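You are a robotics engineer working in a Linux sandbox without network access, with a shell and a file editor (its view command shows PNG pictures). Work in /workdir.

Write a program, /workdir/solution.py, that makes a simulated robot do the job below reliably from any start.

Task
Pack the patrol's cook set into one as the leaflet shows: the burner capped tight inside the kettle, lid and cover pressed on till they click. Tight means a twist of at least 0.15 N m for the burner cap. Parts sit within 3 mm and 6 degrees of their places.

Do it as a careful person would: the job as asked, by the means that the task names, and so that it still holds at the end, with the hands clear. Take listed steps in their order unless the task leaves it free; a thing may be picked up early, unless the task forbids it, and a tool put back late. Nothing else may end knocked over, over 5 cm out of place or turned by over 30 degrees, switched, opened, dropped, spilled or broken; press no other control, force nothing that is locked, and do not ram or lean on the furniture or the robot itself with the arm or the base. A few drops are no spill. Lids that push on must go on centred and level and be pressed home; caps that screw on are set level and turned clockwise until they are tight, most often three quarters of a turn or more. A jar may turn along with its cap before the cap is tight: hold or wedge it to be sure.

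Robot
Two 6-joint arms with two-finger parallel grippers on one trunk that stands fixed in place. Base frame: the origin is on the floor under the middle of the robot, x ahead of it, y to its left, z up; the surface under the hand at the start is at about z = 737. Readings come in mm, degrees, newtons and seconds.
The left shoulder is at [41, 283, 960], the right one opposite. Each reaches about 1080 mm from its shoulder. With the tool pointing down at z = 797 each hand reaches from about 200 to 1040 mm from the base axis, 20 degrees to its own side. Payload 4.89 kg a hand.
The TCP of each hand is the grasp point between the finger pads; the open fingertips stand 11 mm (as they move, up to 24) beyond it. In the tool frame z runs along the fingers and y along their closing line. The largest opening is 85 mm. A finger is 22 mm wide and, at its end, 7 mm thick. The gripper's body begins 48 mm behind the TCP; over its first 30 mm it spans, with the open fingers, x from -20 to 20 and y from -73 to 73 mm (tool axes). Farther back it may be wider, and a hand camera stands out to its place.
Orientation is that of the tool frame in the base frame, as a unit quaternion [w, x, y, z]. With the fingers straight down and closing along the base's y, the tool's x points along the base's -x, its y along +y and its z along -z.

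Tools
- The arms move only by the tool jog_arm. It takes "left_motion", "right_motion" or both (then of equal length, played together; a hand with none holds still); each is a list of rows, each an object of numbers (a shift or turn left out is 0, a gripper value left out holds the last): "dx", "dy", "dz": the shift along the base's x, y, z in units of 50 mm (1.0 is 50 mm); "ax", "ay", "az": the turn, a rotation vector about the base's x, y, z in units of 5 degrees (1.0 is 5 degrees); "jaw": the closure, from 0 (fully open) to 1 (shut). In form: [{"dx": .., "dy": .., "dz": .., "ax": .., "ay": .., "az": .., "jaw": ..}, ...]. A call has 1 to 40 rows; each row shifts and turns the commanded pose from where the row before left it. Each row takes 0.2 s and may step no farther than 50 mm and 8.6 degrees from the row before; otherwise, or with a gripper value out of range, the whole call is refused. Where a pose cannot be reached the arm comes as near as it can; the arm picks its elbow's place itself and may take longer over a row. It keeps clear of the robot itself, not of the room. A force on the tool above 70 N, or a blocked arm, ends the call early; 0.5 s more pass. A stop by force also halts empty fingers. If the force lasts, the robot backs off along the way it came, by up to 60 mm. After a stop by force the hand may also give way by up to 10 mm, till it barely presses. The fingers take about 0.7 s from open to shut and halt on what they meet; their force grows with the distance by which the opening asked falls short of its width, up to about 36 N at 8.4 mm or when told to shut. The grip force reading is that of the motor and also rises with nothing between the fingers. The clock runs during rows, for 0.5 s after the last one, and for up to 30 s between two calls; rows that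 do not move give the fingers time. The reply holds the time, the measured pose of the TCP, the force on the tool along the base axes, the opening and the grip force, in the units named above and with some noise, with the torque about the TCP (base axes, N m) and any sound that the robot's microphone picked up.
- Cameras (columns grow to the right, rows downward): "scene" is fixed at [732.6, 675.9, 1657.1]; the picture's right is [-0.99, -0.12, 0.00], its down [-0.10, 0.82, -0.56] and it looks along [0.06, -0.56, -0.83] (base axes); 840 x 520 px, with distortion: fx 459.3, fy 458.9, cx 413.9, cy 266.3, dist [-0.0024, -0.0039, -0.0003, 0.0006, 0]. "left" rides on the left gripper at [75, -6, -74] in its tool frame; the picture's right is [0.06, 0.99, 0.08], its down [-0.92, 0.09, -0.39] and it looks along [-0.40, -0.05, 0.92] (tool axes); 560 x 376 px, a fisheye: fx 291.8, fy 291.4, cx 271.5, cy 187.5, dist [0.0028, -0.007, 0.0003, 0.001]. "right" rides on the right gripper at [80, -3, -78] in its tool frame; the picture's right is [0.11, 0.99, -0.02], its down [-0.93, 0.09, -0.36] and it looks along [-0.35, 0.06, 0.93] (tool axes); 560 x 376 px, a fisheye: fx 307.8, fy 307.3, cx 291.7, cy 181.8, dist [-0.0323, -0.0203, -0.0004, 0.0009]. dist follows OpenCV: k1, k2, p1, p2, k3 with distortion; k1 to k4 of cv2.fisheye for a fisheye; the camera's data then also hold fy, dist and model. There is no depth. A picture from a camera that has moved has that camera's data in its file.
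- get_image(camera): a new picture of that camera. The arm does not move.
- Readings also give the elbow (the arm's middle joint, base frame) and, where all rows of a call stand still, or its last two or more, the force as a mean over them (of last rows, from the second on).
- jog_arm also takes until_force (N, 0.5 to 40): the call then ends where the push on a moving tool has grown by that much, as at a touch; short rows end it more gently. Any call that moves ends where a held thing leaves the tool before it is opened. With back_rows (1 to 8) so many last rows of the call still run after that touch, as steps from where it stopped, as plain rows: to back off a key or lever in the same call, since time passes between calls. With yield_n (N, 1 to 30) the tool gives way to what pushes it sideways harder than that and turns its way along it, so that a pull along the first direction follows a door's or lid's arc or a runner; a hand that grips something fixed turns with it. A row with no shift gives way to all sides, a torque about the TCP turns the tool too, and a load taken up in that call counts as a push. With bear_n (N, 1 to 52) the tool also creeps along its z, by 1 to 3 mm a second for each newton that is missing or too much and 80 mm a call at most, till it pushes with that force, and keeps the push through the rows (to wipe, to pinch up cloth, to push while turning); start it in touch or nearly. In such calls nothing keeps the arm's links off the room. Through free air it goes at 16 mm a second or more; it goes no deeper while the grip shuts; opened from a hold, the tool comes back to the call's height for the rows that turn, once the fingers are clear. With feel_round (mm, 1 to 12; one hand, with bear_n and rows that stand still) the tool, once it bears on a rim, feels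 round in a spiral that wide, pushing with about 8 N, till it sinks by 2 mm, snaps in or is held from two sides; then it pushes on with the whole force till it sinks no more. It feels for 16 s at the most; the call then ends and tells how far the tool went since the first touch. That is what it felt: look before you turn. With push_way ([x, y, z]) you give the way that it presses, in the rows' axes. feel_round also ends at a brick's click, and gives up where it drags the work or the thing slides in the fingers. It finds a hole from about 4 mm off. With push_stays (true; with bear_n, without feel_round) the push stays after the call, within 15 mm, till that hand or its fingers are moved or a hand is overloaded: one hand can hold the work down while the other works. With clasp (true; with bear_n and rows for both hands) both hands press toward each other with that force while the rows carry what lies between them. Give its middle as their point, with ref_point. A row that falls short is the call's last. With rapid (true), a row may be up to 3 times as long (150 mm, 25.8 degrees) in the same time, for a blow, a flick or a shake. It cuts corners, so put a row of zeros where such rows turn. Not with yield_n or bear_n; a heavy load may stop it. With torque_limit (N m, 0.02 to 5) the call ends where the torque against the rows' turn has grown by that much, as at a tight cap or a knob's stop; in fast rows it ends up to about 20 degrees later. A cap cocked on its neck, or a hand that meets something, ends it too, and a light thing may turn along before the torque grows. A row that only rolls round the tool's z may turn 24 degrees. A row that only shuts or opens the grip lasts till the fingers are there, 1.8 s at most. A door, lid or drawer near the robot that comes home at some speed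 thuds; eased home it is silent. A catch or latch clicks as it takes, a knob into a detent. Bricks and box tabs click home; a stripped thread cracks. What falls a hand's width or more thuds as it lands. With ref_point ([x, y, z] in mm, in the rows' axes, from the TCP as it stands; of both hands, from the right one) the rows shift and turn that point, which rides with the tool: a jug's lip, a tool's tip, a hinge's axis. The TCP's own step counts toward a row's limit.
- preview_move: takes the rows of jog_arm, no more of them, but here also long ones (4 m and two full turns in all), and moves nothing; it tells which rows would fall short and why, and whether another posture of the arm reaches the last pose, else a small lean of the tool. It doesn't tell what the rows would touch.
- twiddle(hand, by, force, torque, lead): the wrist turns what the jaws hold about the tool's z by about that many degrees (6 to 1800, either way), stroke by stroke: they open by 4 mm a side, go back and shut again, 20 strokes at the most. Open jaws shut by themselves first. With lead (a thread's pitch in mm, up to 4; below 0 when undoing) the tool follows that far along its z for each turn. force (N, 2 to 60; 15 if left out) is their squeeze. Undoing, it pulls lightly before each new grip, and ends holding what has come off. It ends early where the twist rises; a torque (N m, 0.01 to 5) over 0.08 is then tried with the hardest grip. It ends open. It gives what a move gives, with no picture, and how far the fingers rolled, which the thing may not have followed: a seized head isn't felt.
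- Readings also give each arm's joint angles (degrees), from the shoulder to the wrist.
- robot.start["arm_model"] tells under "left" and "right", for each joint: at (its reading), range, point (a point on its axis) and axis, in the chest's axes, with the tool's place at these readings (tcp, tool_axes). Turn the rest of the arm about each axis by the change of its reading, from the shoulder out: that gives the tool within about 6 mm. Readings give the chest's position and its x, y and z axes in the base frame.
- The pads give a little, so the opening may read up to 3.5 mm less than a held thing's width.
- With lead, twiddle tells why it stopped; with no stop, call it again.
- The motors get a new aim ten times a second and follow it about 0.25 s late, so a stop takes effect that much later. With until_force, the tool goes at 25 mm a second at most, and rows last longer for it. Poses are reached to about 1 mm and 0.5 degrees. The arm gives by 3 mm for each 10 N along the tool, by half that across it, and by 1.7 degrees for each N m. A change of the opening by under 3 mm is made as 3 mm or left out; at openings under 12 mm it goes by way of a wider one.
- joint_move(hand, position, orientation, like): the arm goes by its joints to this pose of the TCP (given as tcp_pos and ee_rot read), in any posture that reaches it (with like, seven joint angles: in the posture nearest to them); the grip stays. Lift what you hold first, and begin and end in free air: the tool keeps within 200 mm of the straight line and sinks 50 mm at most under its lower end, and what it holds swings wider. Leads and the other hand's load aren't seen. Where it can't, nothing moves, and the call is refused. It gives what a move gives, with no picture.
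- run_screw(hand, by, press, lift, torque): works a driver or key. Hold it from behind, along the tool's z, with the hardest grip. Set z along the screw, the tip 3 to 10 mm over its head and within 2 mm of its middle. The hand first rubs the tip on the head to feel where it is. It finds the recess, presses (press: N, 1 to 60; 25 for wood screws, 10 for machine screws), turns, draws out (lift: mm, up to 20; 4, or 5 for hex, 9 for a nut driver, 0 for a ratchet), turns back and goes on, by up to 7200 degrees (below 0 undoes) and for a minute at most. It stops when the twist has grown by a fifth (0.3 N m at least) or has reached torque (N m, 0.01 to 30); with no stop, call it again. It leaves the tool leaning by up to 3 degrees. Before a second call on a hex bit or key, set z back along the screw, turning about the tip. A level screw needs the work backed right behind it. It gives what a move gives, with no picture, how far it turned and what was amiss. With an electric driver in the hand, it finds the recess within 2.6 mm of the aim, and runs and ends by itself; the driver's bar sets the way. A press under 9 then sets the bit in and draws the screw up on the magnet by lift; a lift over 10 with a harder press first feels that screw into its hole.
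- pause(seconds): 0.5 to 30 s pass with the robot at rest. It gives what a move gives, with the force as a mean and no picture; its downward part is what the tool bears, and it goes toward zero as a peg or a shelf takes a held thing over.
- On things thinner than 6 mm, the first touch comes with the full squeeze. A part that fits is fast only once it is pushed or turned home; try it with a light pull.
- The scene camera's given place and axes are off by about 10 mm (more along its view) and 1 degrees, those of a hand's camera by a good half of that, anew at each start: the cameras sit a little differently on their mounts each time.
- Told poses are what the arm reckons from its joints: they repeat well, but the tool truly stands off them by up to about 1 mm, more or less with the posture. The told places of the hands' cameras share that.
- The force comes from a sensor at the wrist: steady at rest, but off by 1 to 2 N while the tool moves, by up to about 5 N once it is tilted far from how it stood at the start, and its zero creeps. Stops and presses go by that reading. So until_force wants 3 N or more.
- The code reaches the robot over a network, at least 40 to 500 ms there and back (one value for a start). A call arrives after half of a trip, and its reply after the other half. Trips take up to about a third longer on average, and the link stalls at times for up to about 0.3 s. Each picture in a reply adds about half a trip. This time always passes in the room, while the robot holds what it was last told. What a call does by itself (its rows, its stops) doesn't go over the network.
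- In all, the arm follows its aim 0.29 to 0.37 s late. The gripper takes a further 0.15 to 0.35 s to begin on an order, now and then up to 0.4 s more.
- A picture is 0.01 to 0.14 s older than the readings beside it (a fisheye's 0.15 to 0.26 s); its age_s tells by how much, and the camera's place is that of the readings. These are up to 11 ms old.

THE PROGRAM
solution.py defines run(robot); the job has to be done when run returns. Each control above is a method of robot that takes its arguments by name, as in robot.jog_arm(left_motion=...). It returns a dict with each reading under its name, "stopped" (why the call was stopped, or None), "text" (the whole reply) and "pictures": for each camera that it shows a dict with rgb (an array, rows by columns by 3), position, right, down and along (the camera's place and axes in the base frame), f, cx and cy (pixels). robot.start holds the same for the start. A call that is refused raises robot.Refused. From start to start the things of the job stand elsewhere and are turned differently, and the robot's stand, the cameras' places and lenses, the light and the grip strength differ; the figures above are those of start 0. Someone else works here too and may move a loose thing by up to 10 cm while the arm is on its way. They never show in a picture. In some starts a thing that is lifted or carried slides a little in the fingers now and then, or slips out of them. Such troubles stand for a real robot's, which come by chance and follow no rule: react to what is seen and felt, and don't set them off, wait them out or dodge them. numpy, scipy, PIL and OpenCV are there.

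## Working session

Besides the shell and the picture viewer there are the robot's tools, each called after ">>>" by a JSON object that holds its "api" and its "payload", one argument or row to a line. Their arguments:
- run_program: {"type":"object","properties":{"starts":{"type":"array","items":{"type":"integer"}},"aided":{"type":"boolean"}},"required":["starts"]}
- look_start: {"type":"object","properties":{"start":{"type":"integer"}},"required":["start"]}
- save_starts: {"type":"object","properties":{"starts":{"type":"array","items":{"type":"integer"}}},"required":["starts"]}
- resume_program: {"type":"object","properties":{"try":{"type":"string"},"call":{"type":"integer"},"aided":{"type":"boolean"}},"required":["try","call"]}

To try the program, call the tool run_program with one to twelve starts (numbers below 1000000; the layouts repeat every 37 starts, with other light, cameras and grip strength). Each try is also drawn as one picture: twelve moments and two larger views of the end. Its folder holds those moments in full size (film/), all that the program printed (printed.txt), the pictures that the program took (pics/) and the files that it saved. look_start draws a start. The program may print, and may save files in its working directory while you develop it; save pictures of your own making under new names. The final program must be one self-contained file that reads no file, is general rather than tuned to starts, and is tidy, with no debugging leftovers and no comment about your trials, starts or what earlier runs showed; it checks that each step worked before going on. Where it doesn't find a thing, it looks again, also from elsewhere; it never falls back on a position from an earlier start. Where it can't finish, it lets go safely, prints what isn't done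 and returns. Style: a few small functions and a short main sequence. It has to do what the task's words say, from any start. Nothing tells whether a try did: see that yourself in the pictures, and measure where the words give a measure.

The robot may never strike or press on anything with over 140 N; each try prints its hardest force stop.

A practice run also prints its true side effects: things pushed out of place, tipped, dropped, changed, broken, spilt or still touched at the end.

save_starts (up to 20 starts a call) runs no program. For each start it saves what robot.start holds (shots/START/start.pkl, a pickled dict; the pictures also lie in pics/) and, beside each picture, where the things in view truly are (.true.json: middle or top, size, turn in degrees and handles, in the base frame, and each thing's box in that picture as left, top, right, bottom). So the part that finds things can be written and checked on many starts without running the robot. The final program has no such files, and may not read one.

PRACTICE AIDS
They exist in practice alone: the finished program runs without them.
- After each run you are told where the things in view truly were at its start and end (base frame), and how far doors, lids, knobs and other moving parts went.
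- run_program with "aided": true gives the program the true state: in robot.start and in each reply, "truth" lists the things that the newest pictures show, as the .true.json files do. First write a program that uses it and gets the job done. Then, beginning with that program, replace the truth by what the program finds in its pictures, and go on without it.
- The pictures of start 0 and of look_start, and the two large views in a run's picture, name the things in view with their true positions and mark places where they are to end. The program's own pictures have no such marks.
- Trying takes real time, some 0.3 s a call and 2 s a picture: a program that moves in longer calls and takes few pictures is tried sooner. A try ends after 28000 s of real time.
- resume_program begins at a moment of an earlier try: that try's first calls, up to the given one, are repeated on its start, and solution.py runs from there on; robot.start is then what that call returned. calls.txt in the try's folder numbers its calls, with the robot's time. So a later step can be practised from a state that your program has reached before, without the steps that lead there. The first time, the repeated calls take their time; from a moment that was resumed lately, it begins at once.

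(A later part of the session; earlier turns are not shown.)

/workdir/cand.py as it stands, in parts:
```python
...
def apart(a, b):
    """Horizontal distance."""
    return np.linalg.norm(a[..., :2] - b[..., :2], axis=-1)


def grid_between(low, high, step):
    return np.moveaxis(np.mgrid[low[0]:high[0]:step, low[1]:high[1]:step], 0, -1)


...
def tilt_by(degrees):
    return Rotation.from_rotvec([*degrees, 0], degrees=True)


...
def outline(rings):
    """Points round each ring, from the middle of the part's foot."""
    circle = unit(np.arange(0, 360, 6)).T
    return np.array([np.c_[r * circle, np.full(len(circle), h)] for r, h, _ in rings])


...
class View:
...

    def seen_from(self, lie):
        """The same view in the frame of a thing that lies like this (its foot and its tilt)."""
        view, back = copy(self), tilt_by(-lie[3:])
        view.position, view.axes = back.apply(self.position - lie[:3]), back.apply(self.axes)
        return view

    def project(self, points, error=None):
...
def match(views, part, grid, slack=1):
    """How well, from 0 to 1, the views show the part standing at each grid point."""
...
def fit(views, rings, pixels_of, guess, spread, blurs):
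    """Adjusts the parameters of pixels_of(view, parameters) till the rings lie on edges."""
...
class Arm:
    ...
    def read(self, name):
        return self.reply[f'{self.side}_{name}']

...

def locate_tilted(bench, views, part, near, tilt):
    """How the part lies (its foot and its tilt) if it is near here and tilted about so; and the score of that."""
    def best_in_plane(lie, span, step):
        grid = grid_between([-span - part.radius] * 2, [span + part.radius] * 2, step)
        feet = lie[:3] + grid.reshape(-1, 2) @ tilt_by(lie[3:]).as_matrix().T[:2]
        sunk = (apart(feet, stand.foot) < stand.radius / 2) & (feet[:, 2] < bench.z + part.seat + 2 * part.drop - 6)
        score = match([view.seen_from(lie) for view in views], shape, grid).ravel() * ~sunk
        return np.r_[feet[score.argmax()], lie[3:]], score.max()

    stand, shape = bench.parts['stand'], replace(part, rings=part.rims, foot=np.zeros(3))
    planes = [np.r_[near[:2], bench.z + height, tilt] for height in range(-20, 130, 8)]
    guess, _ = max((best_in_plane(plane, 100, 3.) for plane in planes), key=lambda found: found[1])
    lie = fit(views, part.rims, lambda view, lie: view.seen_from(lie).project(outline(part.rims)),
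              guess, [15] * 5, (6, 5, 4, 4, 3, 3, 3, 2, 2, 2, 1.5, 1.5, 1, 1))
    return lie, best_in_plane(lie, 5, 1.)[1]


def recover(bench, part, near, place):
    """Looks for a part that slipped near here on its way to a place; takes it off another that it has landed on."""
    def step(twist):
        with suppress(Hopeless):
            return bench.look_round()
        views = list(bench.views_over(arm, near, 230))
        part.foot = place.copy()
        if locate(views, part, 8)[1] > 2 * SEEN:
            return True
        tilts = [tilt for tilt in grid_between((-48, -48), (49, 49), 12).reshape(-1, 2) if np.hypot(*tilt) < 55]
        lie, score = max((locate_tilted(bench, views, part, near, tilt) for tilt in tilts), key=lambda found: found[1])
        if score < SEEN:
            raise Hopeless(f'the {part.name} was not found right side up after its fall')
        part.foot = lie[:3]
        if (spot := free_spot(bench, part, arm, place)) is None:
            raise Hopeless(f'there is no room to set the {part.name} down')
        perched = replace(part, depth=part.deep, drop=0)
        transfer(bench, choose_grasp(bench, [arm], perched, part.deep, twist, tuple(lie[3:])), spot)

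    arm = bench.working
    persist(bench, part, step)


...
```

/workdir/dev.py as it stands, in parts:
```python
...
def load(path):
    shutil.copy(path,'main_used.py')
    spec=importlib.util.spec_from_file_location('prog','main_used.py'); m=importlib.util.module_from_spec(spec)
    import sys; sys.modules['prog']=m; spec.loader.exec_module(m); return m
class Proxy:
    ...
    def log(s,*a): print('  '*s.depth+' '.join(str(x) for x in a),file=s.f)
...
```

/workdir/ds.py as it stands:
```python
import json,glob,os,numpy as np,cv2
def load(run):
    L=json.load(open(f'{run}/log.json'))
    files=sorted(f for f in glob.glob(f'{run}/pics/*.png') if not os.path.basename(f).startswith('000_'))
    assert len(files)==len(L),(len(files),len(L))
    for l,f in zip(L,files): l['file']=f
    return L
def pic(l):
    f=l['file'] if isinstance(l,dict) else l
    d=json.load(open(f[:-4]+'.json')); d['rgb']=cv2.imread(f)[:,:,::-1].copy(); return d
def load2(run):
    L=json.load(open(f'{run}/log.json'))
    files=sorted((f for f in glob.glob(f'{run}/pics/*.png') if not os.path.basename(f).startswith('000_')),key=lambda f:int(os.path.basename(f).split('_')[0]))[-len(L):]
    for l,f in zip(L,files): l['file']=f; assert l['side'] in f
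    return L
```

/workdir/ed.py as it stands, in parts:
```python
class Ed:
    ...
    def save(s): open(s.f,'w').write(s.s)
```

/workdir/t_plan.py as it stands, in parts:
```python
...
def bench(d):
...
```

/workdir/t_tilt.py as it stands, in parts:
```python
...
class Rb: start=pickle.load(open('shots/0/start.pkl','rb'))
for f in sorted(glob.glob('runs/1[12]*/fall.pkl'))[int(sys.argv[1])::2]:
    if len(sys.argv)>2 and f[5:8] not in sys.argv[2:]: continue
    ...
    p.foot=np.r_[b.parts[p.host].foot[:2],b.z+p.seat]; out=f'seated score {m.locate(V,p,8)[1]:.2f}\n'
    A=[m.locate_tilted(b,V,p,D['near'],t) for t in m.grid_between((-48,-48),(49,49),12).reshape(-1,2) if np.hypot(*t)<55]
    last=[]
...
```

```bash
cd /workdir && grep -n -A22 "> transfer" runs/127_start224/trace.txt | cut -c1-250 | sed -n 20,100p; ls runs/127_start224/pics | head -50 | tail -25
```

```text
60-        > persist(<small billy [612.9, 18.1, 736.9]>)
61-          > look_round()
62-            #18 355.8s L 10 [-136.4, 206.0, 170.3, -0.1, 0.2, 31.0] [85.0]  -> [570.1, 150.6, 1081.6] F [-0.4, 0.3, 0.0] Tz -0.01 gap 85.3  
63-            #19 picture 7 left
--
133:          > transfer(Grasp(left,<small billy [692.1, -139.3, 757.9]>,15.66,-130,-1,10,[2.96,23.16]), [607.5, 10.0, 736.95])
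134-            > grip(Grasp(left,<small billy [692.1, -139.3, 757.9]>,15.66,-130,-1,10,[2.96,23.16]))
135-              #78 530.1s L 38 [37.6, 24.7, -116.0, -4.5, -1.6, -267.0] [13.0]  -> [711.5, -84.6, 852.2] F [0.1, 0.0, -0.4] Tz 0.03 gap 13.3  
136-              #79 531.4s L 3 [0.6, -0.0, -1.2, -0.1, -0.1, 0.0]   -> [711.4, -84.3, 851.0] F [-0.1, 0.3, -0.5] Tz 0.05 gap 13.3  
137-              #80 532.8s L 3 [0.7, -0.2, -0.3, -0.1, -0.1, 0.0]   -> [712.9, -84.8, 850.4] F [-0.3, 0.7, -0.9] Tz 0.04 gap 13.3  
138-              #81 535.5s L 10 [-9.0, 1.2, -20.8, 0.1, -0.0, -0.0]  {'until_force': 3.5} -> [703.8, -83.4, 829.1] F [0.8, 0.0, -0.5] Tz 0.03 gap 13.3  
139-              #82 537.5s L 4 [0, 0, 0, 0, 0, 0] [0.0]  -> [703.8, -83.4, 829.2] F [0.4, 0.4, -0.8] Tz 0.03 gap 0.0  
140-            <! grip Trouble the fingers did not close on it
141-          <! transfer Trouble the fingers did not close on it
142-          PRINT small billy: the fingers did not close on it; trying again
143-          > let_go(left, 22)
144-            #83 539.4s L 4 [0, 0, 0, 0, 0, 0] [13.0]  -> [703.8, -83.3, 829.2] F [-0.1, 0.4, -0.7] Tz 0.03 gap 12.9  
145-            #84 541.7s L 8 [0.0, 0.0, 22.0, 0.0, 0.0, 0.0]   -> [703.9, -83.3, 851.5] F [1.1, 0.7, -0.7] Tz 0.05 gap 12.9  
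146-          < let_go  
147-          > look_round()
148-            #85 547.4s L 25 [-133.9, 233.4, 230.5, 8.9, -5.4, 163.3] [85.0]  -> [570.3, 148.6, 1081.5] F [0.0, -0.4, -0.6] Tz -0.01 gap 85.3  
149-            #86 picture 35 left
150-            #87 549.5s L 6 [139.9, -29.3, 0.2, 0.1, -0.1, 0.1] [85.0]  -> [709.9, 119.1, 1081.6] F [0.1, 0.1, -0.1] Tz 0.01 gap 85.3  
151-            #88 picture 36 left
152-            #89 551.8s L 7 [160.0, 60.4, 0.2, 0.1, -15.1, -0.2] [85.0]  -> [870.4, 179.9, 1082.0] F [-0.8, -0.1, 0.3] Tz -0.01 gap 85.3  
153-            #90 picture 37 left
154-            #91 554.6s L 10 [-0.2, 300.1, -0.0, -0.0, -0.0, -0.2] [85.0]  -> [869.9, 480.3, 1082.3] F [-1.1, -0.4, 0.8] Tz 0.01 gap 85.3  
155-            #92 picture 38 left
--
219:          > transfer(Grasp(left,<small billy [696.6, -132.9, 759.1]>,15.66,40,1,0,[18.34,-0.21]), [607.5, 10.0, 736.95])
220-            > grip(Grasp(left,<small billy [696.6, -132.9, 759.1]>,15.66,40,1,0,[18.34,-0.21]))
221-              #145 716.8s L 17 [12.3, 6.4, -104.7, 11.0, 11.9, -95.6] [13.0]  -> [687.7, -103.4, 862.7] F [0.0, 0.4, 1.2] Tz 0.02 gap 13.3  
222-              #146 718.1s L 3 [-0.1, 0.3, -0.1, -0.0, 0.0, -0.1]   -> [687.7, -103.3, 862.6] F [0.2, 0.2, 1.5] Tz 0.03 gap 13.3  
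223-              #147 719.4s L 3 [-0.1, 0.3, -0.0, -0.0, 0.0, -0.1]   -> [687.7, -103.3, 862.6] F [0.2, 0.2, 1.4] Tz 0.03 gap 13.3  
224-              #148 720.8s L 3 [-0.1, 0.3, -0.0, -0.0, 0.0, -0.1]   -> [687.2, -102.3, 862.6] F [1.1, 0.1, 1.1] Tz 0.07 gap 13.3  
225-              #149 722.1s L 3 [0.2, -0.2, -0.0, -0.0, 0.0, -0.1]   -> [687.2, -102.3, 862.6] F [0.3, 0.3, 1.3] Tz 0.03 gap 13.3  
226-              #150 723.4s L 3 [0.2, -0.2, -0.0, -0.0, 0.0, 0.2]   -> [687.5, -103.1, 862.5] F [0.2, -0.1, 1.6] Tz 0.02 gap 13.3  
227-              #151 726.1s L 10 [0.1, 7.3, -21.5, -0.0, 0.0, 0.2]  {'until_force': 3.5} -> [687.2, -96.2, 842.0] F [0.6, 0.6, 0.6] Tz 0.06 gap 13.3  
228-              #152 727.4s L 3 [0.2, 0.3, -0.5, -0.0, 0.0, -0.1]   -> [688.4, -95.8, 841.0] F [0.6, 0.0, 1.0] Tz 0.05 gap 13.3  
229-              #153 728.8s L 3 [-0.4, 0.1, 0.0, -0.0, 0.0, -0.1]   -> [687.1, -95.4, 841.0] F [0.6, -0.4, 0.4] Tz 0.07 gap 13.3  
230-              #154 730.1s L 3 [0.2, -0.1, 0.0, -0.0, 0.0, -0.1]   -> [687.1, -95.4, 841.0] F [0.5, -0.5, 0.8] Tz 0.06 gap 13.3  
231-              #155 731.4s L 3 [0.2, -0.1, 0.0, -0.0, 0.0, -0.1]   -> [688.2, -95.8, 841.1] F [0.6, 0.2, 0.5] Tz 0.05 gap 13.3  
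232-              #156 732.7s L 3 [-0.3, 0.1, -0.0, -0.0, 0.0, -0.1]   -> [688.3, -95.8, 841.2] F [0.7, 0.1, 0.8] Tz 0.05 gap 13.3  
233-              #157 734.6s L 4 [0, 0, 0, 0, 0, 0] [0.0]  -> [688.3, -95.8, 841.2] F [0.6, 0.0, 1.0] Tz 0.05 gap 0.0  
234-            <! grip Trouble the fingers did not close on it
235-          <! transfer Trouble the fingers did not close on it
236-          PRINT small billy: the fingers did not close on it; trying again
237-          > let_go(left, 22)
238-            #158 736.8s L 4 [0, 0, 0, 0, 0, 0] [13.0]  -> [688.3, -95.8, 841.2] F [0.4, 0.0, 0.8] Tz 0.04 gap 12.9  
239-            #159 739.1s L 8 [0.0, 0.0, 22.0, 0.0, 0.0, 0.0]   -> [688.0, -95.8, 862.5] F [0.1, 0.5, 0.0] Tz 0.02 gap 12.9  
240-          < let_go  
241-          > look_round()
--
313:          > transfer(Grasp(left,<small billy [697.3, -134.5, 755.8]>,15.66,-40,-1,0,[16.30,-0.44]), [607.5, 10.0, 736.95])
314-            > grip(Grasp(left,<small billy [697.3, -134.5, 755.8]>,15.66,-40,-1,0,[16.30,-0.44]))
315-              #220 913.0s L 27 [-37.4, -68.2, -118.3, 0.6, 10.8, -175.8] [13.0]  -> [637.7, -177.5, 850.4] F [0.0, 0.5, 1.4] Tz 0.02 gap 13.3  
316-              #221 914.3s L 3 [0.1, -0.1, -14.5, -0.1, -0.0, 0.1]   -> [638.1, -177.5, 835.8] F [0.3, 0.5, 1.1] Tz 0.04 gap 13.3  
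317-              #222 917.1s L 10 [0.1, 6.3, -22.0, -0.1, 0.0, -0.0]  {'until_force': 3.5} -> [638.2, -172.0, 817.7] F [0.7, 0.5, 2.3] Tz 0.07 gap 13.3 STOP stopped in row 10 (left hand): the force on the tool changed by as much as was asked; the  
318-            <! grip Trouble the fingers met something
319-          <! transfer Trouble the fingers met something
320-          PRINT small billy: the fingers met something; trying again
321-          > let_go(left, 22)
322-            #223 918.8s L 4 [0, 0, 0, 0, 0, 0] [17.8]  -> [638.1, -171.9, 817.8] F [1.1, 0.8, 1.0] Tz 0.06 gap 18.0  
323-            #224 921.1s L 8 [0.0, 0.0, 22.0, 0.0, 0.0, 0.0]   -> [638.1, -172.2, 839.6] F [0.5, 0.4, 0.6] Tz 0.02 gap 18.0  
324-          < let_go  
325-          > look_round()
326-            #225 922.5s L 3 [0.0, 0.0, 5.3, 0.0, 0.0, 0.0]   -> [638.0, -172.2, 844.6] F [0.6, 1.0, 0.9] Tz 0.02 gap 18.0  
327-            #226 926.0s L 14 [-68.1, 322.2, 237.2, -12.5, -8.5, 72.0] [85.0]  -> [569.4, 149.4, 1082.6] F [0.4, 0.7, 0.9] Tz -0.01 gap 85.3  
328-            #227 picture 91 left
329-            #228 928.1s L 6 [140.3, -29.7, -0.3, 0.1, -0.1, -0.1] [85.0]  -> [710.1, 119.5, 1081.7] F [0.0, 0.5, 0.7] Tz 0.0 gap 85.3  
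330-            #229 picture 92 left
331-            #230 930.3s L 7 [160.0, 60.2, 0.1, 0.1, -15.1, -0.0] [85.0]  -> [869.6, 180.4, 1082.3] F [0.0, 0.4, 1.2] Tz -0.03 gap 85.3  
332-            #231 picture 93 left
333-            #232 933.2s L 10 [0.2, 299.8, -0.2, 0.0, -0.0, 0.0] [85.0]  -> [870.3, 480.5, 1082.1] F [-0.6, -0.5, 0.7] Tz 0.01 gap 85.3  
334-            #233 picture 94 left
335-            #234 935.7s L 8 [-200.2, 19.8, -0.1, 0.1, 15.0, -0.0] [85.0]  -> [669.8, 500.3, 1082.1] F [0.6, 0.5, 0.3] Tz 0.0 gap 85.3  
--
398:          > transfer(Grasp(left,<small billy [696.4, -133.9, 757.3]>,15.66,80,1,0,[16.80,0.59]), [607.5, 10.0, 736.95])
399-            > grip(Grasp(left,<small billy [696.4, -133.9, 757.3]>,15.66,80,1,0,[16.80,0.59]))
400-              #286 1092.4s L 13 [-23.7, -10.9, -112.5, 13.9, 7.9, -55.7] [13.0]  -> [650.9, -120.7, 855.5] F [0.0, 0.4, 0.9] Tz 0.02 gap 12.9  
401-              #287 1093.7s L 3 [0.3, 0.3, -0.4, 0.1, -0.0, -0.1]   -> [651.5, -120.5, 854.8] F [-0.3, 0.8, 1.0] Tz 0.01 gap 12.9  
195_left.png
197_left.json
197_left.png
199_left.json
199_left.png
202_right.json
202_right.png
204_right.json
204_right.png
207_right.json
207_right.png
209_right.json
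209_right.png
211_right.json
211_right.png
213_right.json
213_right.png
217_left.json
217_left.png
219_left.json
219_left.png
221_left.json
221_left.png
223_left.json
223_left.png
```

View /workdir/runs/127_start224/film.png

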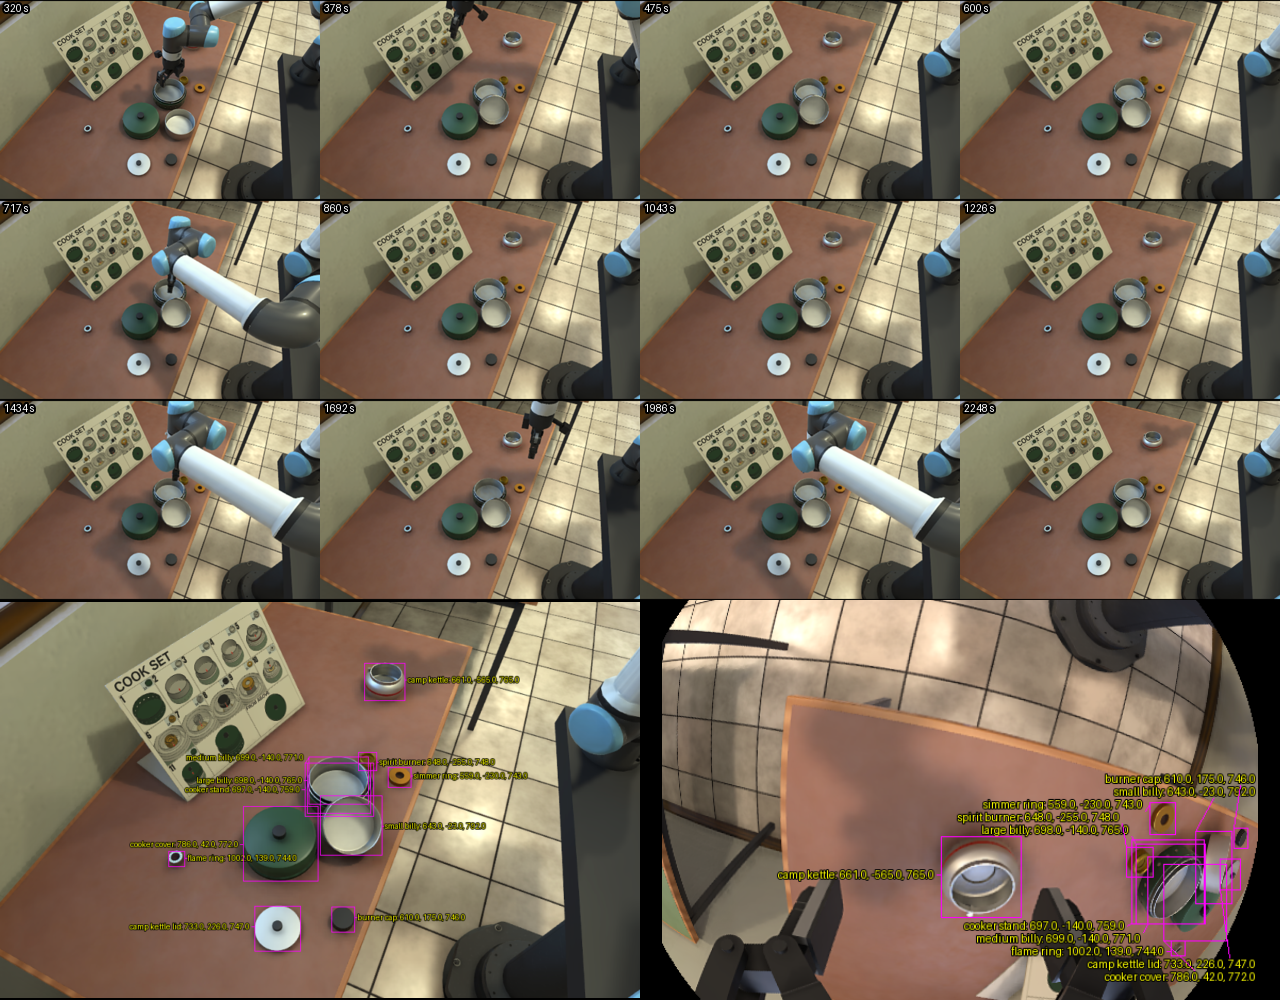

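```bash
cd /workdir && grep -n "> recover" runs/12[67]_start224/trace.txt | cut -c1-200; ls runs/127_start224/pics/*.png | wc -l; ls runs/127_start224/pics/*.png | tail -12; ls runs/126_start224/pics/*.png | wc -l; python - <<'E'
import json
for r in ('126','127'):
    L=json.load(open(f'runs/{r}_start224/log.json'))
    print(r,[(i,l['call']) for i,l in enumerate(L) if l['ctx'] and l['ctx'][-1].startswith('persist') and any('recover' in c for c in l['ctx'])])
print(L[30]['cal'])
E
cat runs/127_start224/pics/217_left.json; sed -n 90,120p dev.py
```

```text
runs/126_start224/trace.txt:60:      > recover(<small billy [613.0, 18.3, 736.9]>, [633.2, -49.96, 842.38], [694.59, -138.78, 748.25])
runs/127_start224/trace.txt:59:      > recover(<small billy [612.9, 18.1, 736.9]>, [674.94, -108.88, 841.85], [694.95, -138.64, 748.25])
290
runs/127_start224/pics/876_left.png
runs/127_start224/pics/879_right.png
runs/127_start224/pics/881_right.png
runs/127_start224/pics/883_right.png
runs/127_start224/pics/885_right.png
runs/127_start224/pics/887_right.png
runs/127_start224/pics/889_right.png
runs/127_start224/pics/892_left.png
runs/127_start224/pics/894_left.png
runs/127_start224/pics/896_left.png
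runs/127_start224/pics/898_left.png
runs/127_start224/pics/910_left.png
68
126 [(30, 72), (31, 74), (32, 76), (33, 78)]
127 [(30, 71), (31, 73), (32, 75), (33, 77), (58, 138), (59, 140), (60, 142), (61, 144), (86, 213), (87, 215), (88, 217), (89, 219), (114, 279), (115, 281), (116, 283), (117, 285), (142, 345), (143, 347), (144, 349), (145, 351), (170, 415), (171, 417), (172, 419), (173, 421), (198, 484), (199, 486), (200, 488), (201, 490), (226, 551), (227, 553), (228, 555), (229, 557), (254, 622), (255, 624), (256, 626), (257, 628), (282, 693), (283, 695), (284, 697), (285, 699)]
{'z': 736.9495357566553, 'scale': 0.9784568430577022, 'err': [-0.21036309441087048, -0.06476701365416038, -0.4226622121094092, 0.7675678472978036, 4.819108428308692, -1.0217913477382292], 'feet': {'stand': [694.9514674287187, -138.63531004249344, 736.9495357566553], 'large billy': [694.8090544665952, -139.2959647559055, 740.7165946024274], 'medium billy': [695.0417858285944, -138.02092121377493, 744.4836534481997], 'small billy': [612.8510425646925, 18.0691983092481, 736.9495357566553], 'kettle': [660.0, -565.0, 736.9495357566553], 'burner': [647.5, -255.0, 736.9495357566553], 'flame ring': [1000.0, 140.0, 736.9495357566553], 'cap': [607.5, 175.0, 736.9495357566553], 'simmer ring': [560.0, -230.0, 736.9495357566553], 'lid': [730.0, 227.5, 736.9495357566553], 'cover': [785.0, 42.5, 736.9495357566553]}}
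{"position": [515.0, 99.9, 1157.5], "right": [-0.6885, 0.7187, -0.0965], "down": [0.5957, 0.6365, 0.4899], "along": [0.4136, 0.2798, -0.8665], "f": 300.7, "cx": 285.9, "cy": 193.5, "fy": 300.2, "dist": [-0.0092, 0.0027, -0.0053, -0.0003], "model": "fisheye", "age_s": 0.2}    px.start=dict(px.start); px.start['pictures']={k:px.r.get_image(camera=k)['pictures'][k] for k in('left','right')}
    px.T={**L[-1]['truth'],**px.T}
    b=m.Bench(px); c=L[-1]['cal']; b.z=c['z']; b.areas=list(np.load(f'/workdir/runs/{run}/area.npz').values()); px.bench=b
    for n,p in b.parts.items(): p.resize(c['scale']); p.foot=np.array(c['feet'][n])
    for a in b.arms: a.camera_error[:]=[l for l in L if l['side']==a.side][-1]['cal']['err']
    b.working=b.arms[L[-1]['side']=='right']; b.stack=list(b.parts.values())[:packed]
    return b
def show(m,px,b,names):
    b.confirm(b.working,b.stack[0],*[b.parts[n] for n in names]); s=b.stack[0].foot[:2]; T=px.T
    print('seen',' '.join(f'{n[:2]}{(b.parts[n].foot[:2]-s).round(1)}' for n in names),'| true',' '.join(f"{p.name[:2]}{(np.array(T[p.name]['centre'][:2])-T['stand']['centre'][:2]).astype(int)}" for p in b.stack[1:] if p.name in T),"stand",s.round(1))
def rebuild(m,px,run,packed,at):
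    import glob,os
    from ds import pic
    F=sorted((f for f in glob.glob(f'/workdir/runs/{run}/pics/*.png') if not os.path.basename(f).startswith('000_')),key=lambda f:int(os.path.basename(f).split('_')[0]))
    px.start=dict(px.start); px.start['pictures']={k:px.r.get_image(camera=k)['pictures'][k] for k in('left','right')}
    b=m.Bench(px); V=lambda f: m.View(pic(f),b.arms['right' in os.path.basename(f)].camera_error)
    views=[V(f) for f in F[:12]]; P=b.parts; parts=list(P.values()); dis=[P[n] for n in('stand','cover','lid','simmer ring','flame ring')]
    b.find(views,dis,slack=4); b.calibrate(views,dis,10,(8,8,6,6,4,4,3,2,2)); b.find(views,parts); b.outline_areas(views)
    keep={p:p.foot.copy() for p in parts}
    for p in parts[:packed]: p.foot=np.r_[at,b.z+p.seat]
    for a in b.arms:
        if a.pose[2]<b.z+140: a.move(a.aim+m.UP*(b.z+140-a.pose[2]))
    b.z=np.mean([b.touch_table(a) for a in b.arms])
    for p in parts: p.foot=keep[p]
    b.calibrate(views+[V(f) for f in F[12:22]],parts,.01,(10,8,6,4,3,2,2,1.5,1.5,1,1))
    for p in parts[:packed]: p.foot=np.r_[at,b.z+p.seat]
    b.stack=parts[:packed]; px.bench=b
    return b
```

```bash
cd /workdir && python - <<'E'
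import json,glob,os,pickle,numpy as np
from ds import pic
def mk(run,first,near,out):
    L=json.load(open(f'runs/{run}/log.json'))
    F=sorted((f for f in glob.glob(f'runs/{run}/pics/*.png')),key=lambda f:int(os.path.basename(f).split('_')[0]))[-len(L):]
    V=[(pic(F[i]),np.array(L[i]['cal']['err'])) for i in range(first,first+4)]
    print([np.round(np.subtract(v[0]['position'],L[i]['tcp'])) for v,i in zip(V,range(first,first+4))],L[first+3]['truth']['small billy'])
    os.makedirs('falls',exist_ok=True)
    pickle.dump(dict(views=V,near=np.array(near),z=L[first]['cal']['z'],scale=L[first]['cal']['scale'],part='small billy',truth=L[first+3]['truth'],k=3),open(out,'wb'))
mk('126_start224',30,[633.2,-49.96,842],'falls/126.pkl')
mk('127_start224',30,[674.94,-108.88,842],'falls/127.pkl')
mk('127_start224',86,[674.94,-108.88,842],'falls/128.pkl')
import shutil
for f in glob.glob('runs/1[12]*/fall.pkl'): shutil.copy(f,'falls/'+f[5:8]+'.pkl')
from PIL import Image
ims=[np.hstack([v[0]['rgb'] for v in pickle.load(open(f'falls/{n}.pkl','rb'))['views']]) for n in (113,127,128)]
Image.fromarray(np.vstack(ims).astype('uint8')).save('v/falls.png')
E
ls falls
```

```text
[array([71., 24., 75.]), array([-24.,  71.,  75.]), array([-71., -23.,  75.]), array([ 23., -71.,  75.])] {'name': 'small billy', 'centre': [643.0, -36.0, 795.0], 'size': [128.0, 127.0, 58.0], 'yaw': -98.0, 'tilt': 40, 'foot_top_z': [719.0, 872.0]}
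[array([72., 21., 75.]), array([-20.,  72.,  75.]), array([-72., -21.,  75.]), array([ 20., -71.,  75.])] {'name': 'small billy', 'centre': [655.0, -36.0, 797.0], 'size': [128.0, 127.0, 58.0], 'yaw': -111.0, 'tilt': 42, 'foot_top_z': [716.0, 879.0]}
[array([72., 21., 75.]), array([-20.,  72.,  75.]), array([-72., -20.,  75.]), array([ 21., -72.,  75.])] {'name': 'small billy', 'centre': [643.0, -23.0, 792.0], 'size': [128.0, 127.0, 58.0], 'yaw': -109.0, 'tilt': 34, 'foot_top_z': [718.0, 867.0]}
113.pkl
114.pkl
115.pkl
116.pkl
117.pkl
118.pkl
119.pkl
120.pkl
121.pkl
122.pkl
123.pkl
124.pkl
126.pkl
127.pkl
128.pkl
```

View /workdir/v/falls.png

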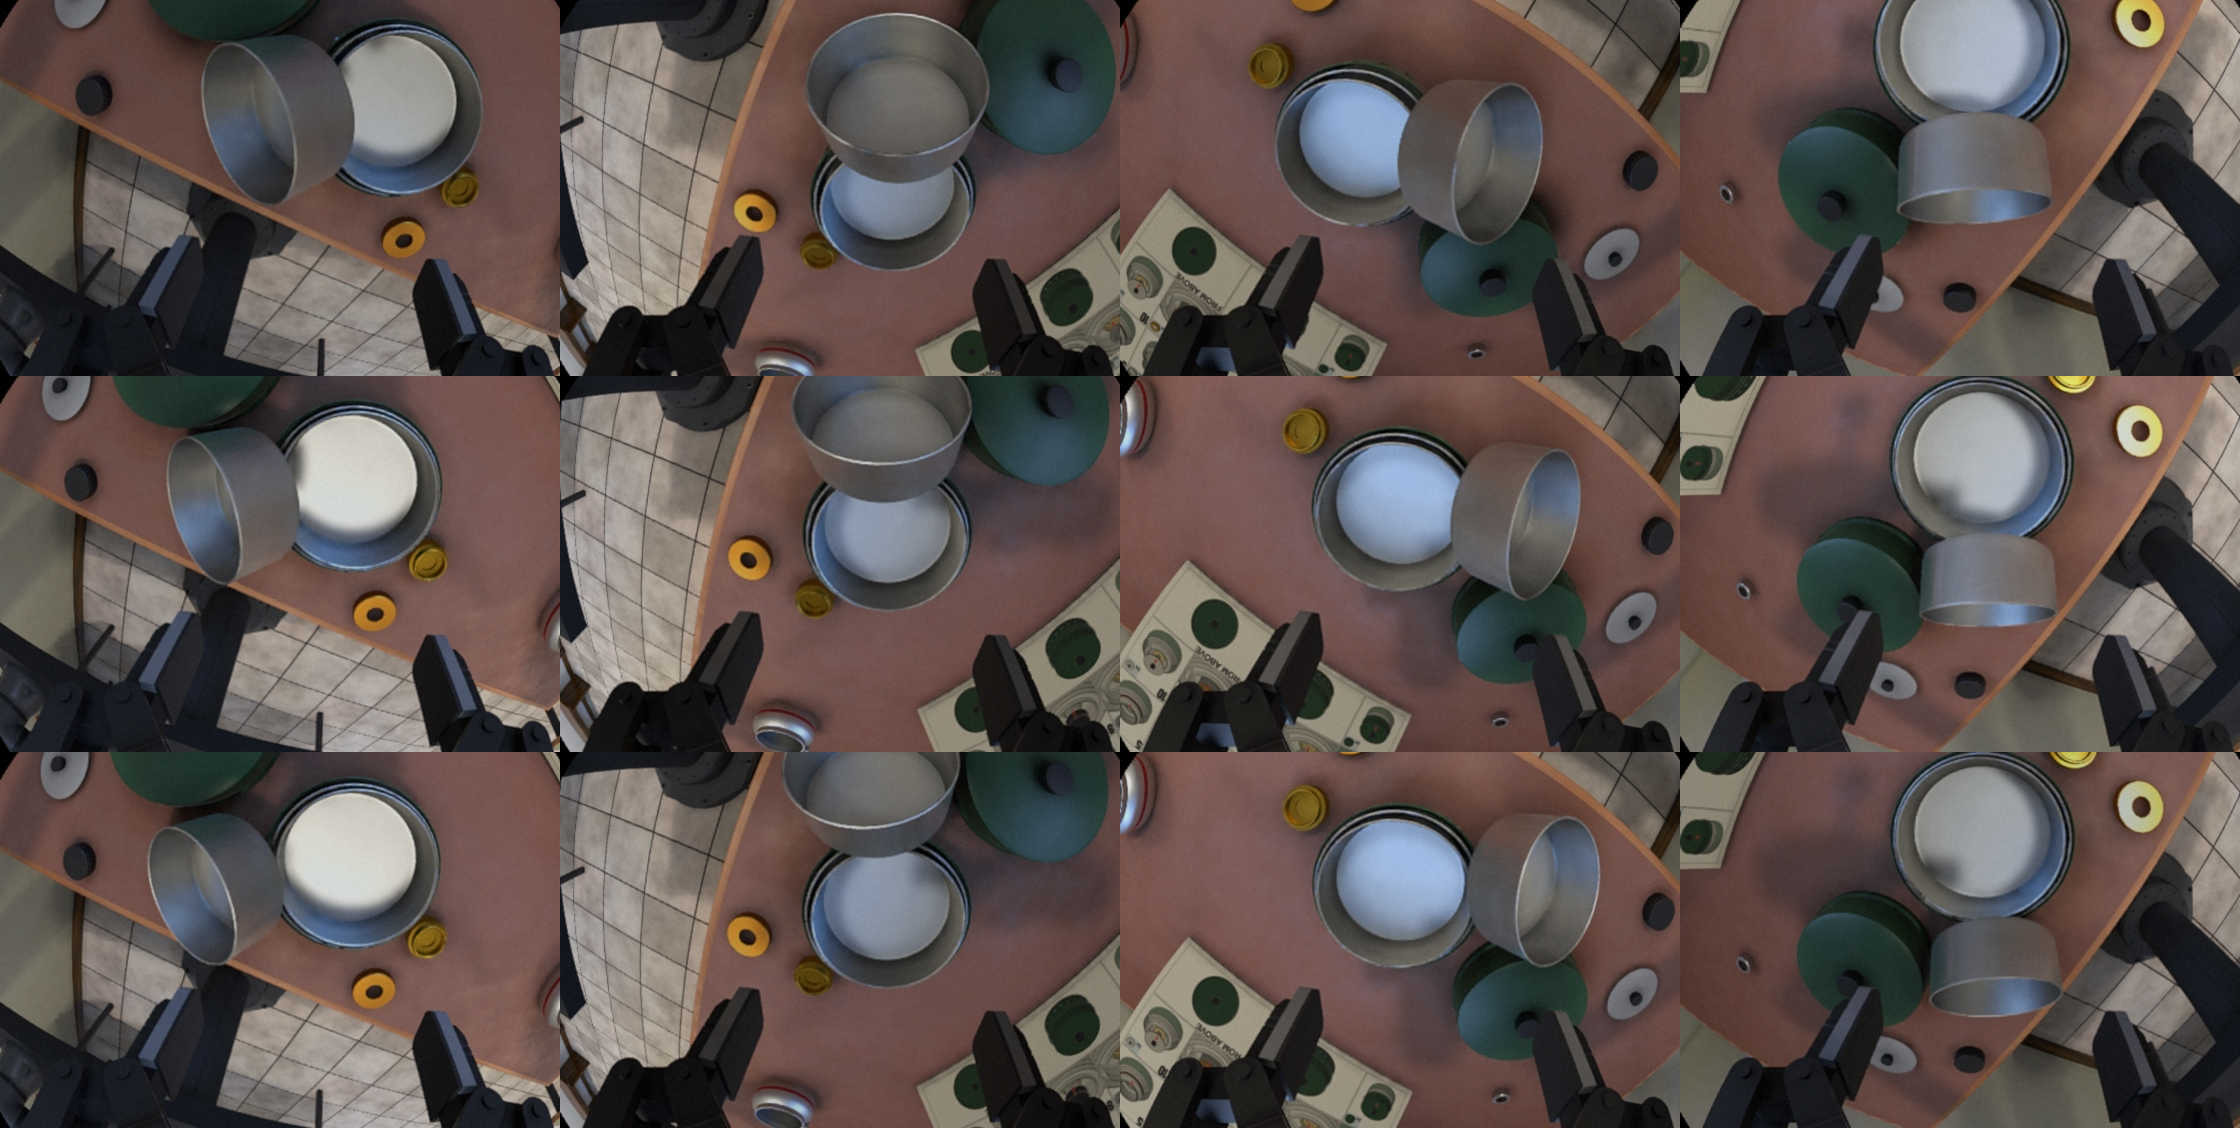

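```bash
cd /workdir && python - <<'E'
s=open('cand.py').read()
a=s.index('def locate_tilted'); b=s.index('def recover(')
new='''def locate_tilted(bench, views, part, near, tilt):
    """How the part lies (its foot and its tilt) if it is near here and tilted about so; and the score of that."""
    def best_in_plane(lie, span, step):
        grid = grid_between([-span - part.radius] * 2, [span + part.radius] * 2, step)
        feet = lie[:3] + grid.reshape(-1, 2) @ tilt_by(lie[3:]).as_matrix().T[:2]
        lowest = feet[:, 2] - part.radius * np.sin(np.radians(np.hypot(*lie[3:]))) - bench.z
        floor = (part.seat + 2 * part.drop) * (apart(feet, stand.foot) < stand.radius / 2)
        possible = (floor - 10 < lowest) & (lowest < 90)
        score = match([view.seen_from(lie) for view in views], shape, grid).ravel() * possible
        return np.r_[feet[score.argmax()], lie[3:]], score.max()

    stand, shape = bench.parts['stand'], replace(part, rings=part.rims, foot=np.zeros(3))
    slope = np.tan(np.radians(np.hypot(*tilt)))
    heights = np.arange(-100 * slope, 90 + 150 * slope, 8 * np.hypot(1, slope))
    guess, _ = max((best_in_plane(np.r_[near[:2], bench.z + height, tilt], 160, 3.) for height in heights),
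                   key=lambda found: found[1])
    lie = fit(views, part.rims, lambda view, lie: view.seen_from(lie).project(outline(part.rims)),
              guess, [15] * 5, (6, 5, 4, 4, 3, 3, 3, 2, 2, 2, 1.5, 1.5, 1, 1))
    return lie, best_in_plane(lie, 5, 1.)[1]


'''
open('cand.py','w').write(s[:a]+new+s[b:])
t=open('t_tilt.py').read().replace("glob.glob('runs/1[12]*/fall.pkl')","glob.glob('falls/*.pkl')").replace('f[5:8]','f[6:9]').replace("[int(sys.argv[1])::2]","").replace("len(sys.argv)>2 and f[6:9] not in sys.argv[2:]","f[6:9] not in sys.argv[1:]")
open('t_tilt.py','w').write(t)
E
export OMP_NUM_THREADS=1 OPENBLAS_NUM_THREADS=1; (timeout 560 python t_tilt.py 127 > /tmp/t0.txt 2>&1 & timeout 560 python t_tilt.py 128 > /tmp/t1.txt 2>&1; wait); cat /tmp/t0.txt /tmp/t1.txt
```

```text
seated score 0.32
127 small billy err [ 41.9 -94.7  -9.3] tilt 1.4 true 42 foot z 21.6 score 0.25 hits 1 176s
127 small billy err [ 1.9  0.4 -0.7] tilt 42.9 true 42 foot z 38.0 score 0.24 hits 2 176s
   left (15.655309488923235, 0, 1, 0) [730.  -77.5 823.1 -31.8   0.1  -1.4] gap 24
   right (15.655309488923235, 0, -1, 0) [ 711.8 -190.   825.6   13.4    1.1   -0.9] gap 49

seated score 0.35
128 small billy err [ 0.6  0.9 -1.7] tilt 33.6 true 34 foot z 29.1 score 0.29 hits 2 178s
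128 small billy err [  54.4 -108.8   -5. ] tilt 2.6 true 34 foot z 20.9 score 0.29 hits 2 178s
   left (15.655309488923235, 0, -1, 0) [603.7 -52.8 841.7 -22.3 -26.2 -21.8] gap 35
   right (15.655309488923235, 0, -1, 0) [653.6 -51.5 855.3  22.7  -1.9 -33.6] gap 31
```

```bash
cd /workdir && python - <<'E'
s=open('cand.py').read()
old=s[s.index("        floor = (part.seat + 2"):s.index("        return np.r_[feet[score.argmax()]")]
new='''        sunk = (apart(feet, stand.foot) < stand.radius / 2) & (feet[:, 2] < bench.z + part.seat + 4 * part.drop - 6)
        score = match([view.seen_from(lie) for view in views], shape, grid).ravel() * (abs(lowest - 40) < 50) * ~sunk
'''
s=s.replace(old,new)
open('cand.py','w').write(s)
E
export OMP_NUM_THREADS=1 OPENBLAS_NUM_THREADS=1; (python t_tilt.py 127 113 115 117 120 122 124 > /tmp/t0.txt 2>&1 & python t_tilt.py 128 114 116 119 121 123 126 > /tmp/t1.txt 2>&1; wait); cat /tmp/t0.txt /tmp/t1.txt | grep -v "^   "
```

```text
Still running in the background as job /tmp/bash_jobs.1000/076c7133b55e (pid 21860).
```

```bash
cat /tmp/bash_jobs.1000/076c7133b55e/stdout | grep -v '^$'
```

```text
seated score 0.29
113 small billy err [ 2.4  0.8 -1.2] tilt 45.0 true 46 foot z 40.2 score 0.29 hits 2 167s
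113 small billy err [ 190.2 -214.9   21.6] tilt 7.2 true 46 foot z 54.7 score 0.20 hits 3 167s
seated score 0.18
115 small billy err [-0.9 -1.6 -1.8] tilt 29.3 true 30 foot z 42.8 score 0.40 hits 6 151s
115 small billy err [ 2.7 -0.2 -5.8] tilt 23.3 true 30 foot z 37.5 score 0.31 hits 1 151s
seated score 0.81
117 kettle err [ 0.2 -1.   1.7] tilt 0.1 true 0 foot z 15.5 score 0.80 hits 27 135s
117 kettle err [-1.3 -3.3  3.4] tilt 12.7 true 0 foot z 18.0 score 0.55 hits 1 135s
seated score 0.41
120 lid err [ 0.7 -1.7  0.1] tilt 41.4 true 43 foot z 27.1 score 0.60 hits 7 125s
120 lid err [ 0.9  1.6 -4.2] tilt 8.9 true 43 foot z 20.2 score 0.50 hits 4 125s
seated score -0.69
122 cover err [ 0.3 -0.5  0.9] tilt 25.5 true 26 foot z 36.0 score 0.58 hits 13 170s
122 cover err [ 2.6  3.7 -1.4] tilt 17.5 true 26 foot z 31.8 score 0.34 hits 1 170s
seated score 0.14
124 cover err [ 0.2 -0.5  0.2] tilt 16.3 true 16 foot z 42.2 score 0.65 hits 14 170s
124 cover err [-0.2  4.2  0.7] tilt 10.7 true 16 foot z 41.9 score 0.42 hits 1 170s
seated score 0.32
127 small billy err [ 1.9  1.1 -1. ] tilt 42.3 true 42 foot z 37.5 score 0.23 hits 1 163s
127 small billy err [-5.6 21.8  0.9] tilt 48.4 true 42 foot z 41.6 score 0.19 hits 1 163s
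seated score 0.14
114 small billy err [-1.1 -0.8 -1.3] tilt 1.4 true 0 foot z 59.6 score 0.39 hits 8 168s
114 small billy err [ -0.8 -12.7 -18.6] tilt 21.5 true 0 foot z 44.3 score 0.28 hits 1 168s
seated score 0.13
116 kettle err [  8.8 268.9  37.2] tilt 31.1 true 180 foot z 40.3 score 0.30 hits 2 139s
116 kettle err [-11.2 270.9  33. ] tilt 27.4 true 180 foot z 35.1 score 0.30 hits 1 139s
seated score 0.42
119 lid err [ 0.7  0.  -0.7] tilt 6.2 true 8 foot z 57.6 score 0.90 hits 41 109s
119 lid err [ 2.3  1.3 -1.1] tilt 12.4 true 8 foot z 57.4 score 0.68 hits 1 109s
seated score 0.25
121 lid err [ 0.3  0.5 -0.4] tilt 2.6 true 0 foot z 71.8 score 0.89 hits 38 121s
121 lid err [ 1.4 -0.1 -0.2] tilt 7.3 true 0 foot z 72.1 score 0.79 hits 1 121s
seated score -0.36
123 cover err [-0.4 -0.5  0.4] tilt 29.9 true 30 foot z 41.8 score 0.60 hits 12 172s
123 cover err [-3.6  5.4 -1. ] tilt 25.3 true 30 foot z 39.1 score 0.33 hits 1 172s
seated score 0.28
126 small billy err [ 2.3  0.9 -1.5] tilt 38.9 true 40 foot z 33.9 score 0.35 hits 7 178s
126 small billy err [  1.9  -0.1 -10.3] tilt 30.0 true 40 foot z 22.5 score 0.24 hits 2 178s
seated score 0.35
128 small billy err [  56.8 -115.4    3. ] tilt 47.5 true 34 foot z 38.3 score 0.22 hits 1 165s
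128 small billy err [  58.3 -115.3   -1.7] tilt 42.9 true 34 foot z 32.0 score 0.20 hits 1 165s
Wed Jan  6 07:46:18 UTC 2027
```

```bash
cd /workdir && cp cand.py exp/cand_a.py && python - <<'E'
s=open('cand.py').read()
s=s.replace('''    def seen_from(self, lie):''','''    def without(self, parts):
        """The same view with the edges of these parts blurred away."""
        view, mask = copy(self), np.zeros_like(self.image)
        for part in parts:
            cv2.polylines(mask, np.int32(self.project(outline(part.rings) + part.foot) + .5), True, (1, 1, 1), 8)
        view.image = self.image + (cv2.blur(self.image, (21, 21)) - self.image) * cv2.blur(mask, (5, 5))
        return view

    def seen_from(self, lie):''')
s=s.replace('''        tilts = [tilt for tilt in grid_between((-48''','''        views = [view.without(set(bench.parts.values()) - {part}) for view in views]
        tilts = [tilt for tilt in grid_between((-48''')
open('cand.py','w').write(s)
t=open('t_tilt.py').read().replace("    A=[m.locate_tilted","    V=[v.without(set(b.parts.values())-{p}) for v in V]; import cv2; cv2.imwrite(f'v/w{f[6:9]}.png',np.hstack([v.image for v in V])[...,::-1])\n    A=[m.locate_tilted")
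open('t_tilt.py','w').write(t)
E
export OMP_NUM_THREADS=1 OPENBLAS_NUM_THREADS=1; (timeout 570 python t_tilt.py 127 115 121 > /tmp/t0.txt 2>&1 & timeout 570 python t_tilt.py 128 116 120 > /tmp/t1.txt 2>&1; wait); cat /tmp/t0.txt /tmp/t1.txt | grep -v "^   \|^$"
```

```text
[ WARN:0@1.130] global loadsave.cpp:1063 imwrite_ Unsupported depth image for selected encoder is fallbacked to CV_8U.
seated score 0.18
115 small billy err [-0.6 -1.8 -1. ] tilt 26.5 true 30 foot z 43.0 score 0.31 hits 8 181s
115 small billy err [ 1.2  4.5 -4.7] tilt 33.8 true 30 foot z 41.1 score 0.24 hits 1 181s
seated score 0.25
121 lid err [ 0.3  0.1 -0.7] tilt 1.7 true 0 foot z 71.5 score 0.82 hits 23 134s
121 lid err [ 0.2 -2.2 -3.7] tilt 13.7 true 0 foot z 68.8 score 0.72 hits 2 134s
seated score 0.32
127 small billy err [ 205.3 -229.    25.8] tilt 2.1 true 42 foot z 56.7 score 0.14 hits 1 186s
127 small billy err [-148.1 -190.5   69.1] tilt 51.6 true 42 foot z 111.0 score 0.14 hits 1 186s
[ WARN:0@1.041] global loadsave.cpp:1063 imwrite_ Unsupported depth image for selected encoder is fallbacked to CV_8U.
seated score 0.13
116 kettle err [ 2.1  8.  21.4] tilt 18.9 true 180 foot z 21.9 score 0.24 hits 3 169s
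116 kettle err [ 0.5  6.2 19.9] tilt 18.8 true 180 foot z 20.3 score 0.23 hits 4 169s
seated score 0.41
120 lid err [ 0.7 -1.7  0.5] tilt 41.8 true 43 foot z 27.5 score 0.54 hits 12 135s
120 lid err [ 0.5  1.4 -4.3] tilt 9.8 true 43 foot z 20.1 score 0.48 hits 2 135s
seated score 0.35
128 small billy err [  57.2 -124.3    5.2] tilt 30.0 true 34 foot z 35.0 score 0.16 hits 1 187s
128 small billy err [  57.1 -122.9    3. ] tilt 42.5 true 34 foot z 36.5 score 0.16 hits 1 187s
```

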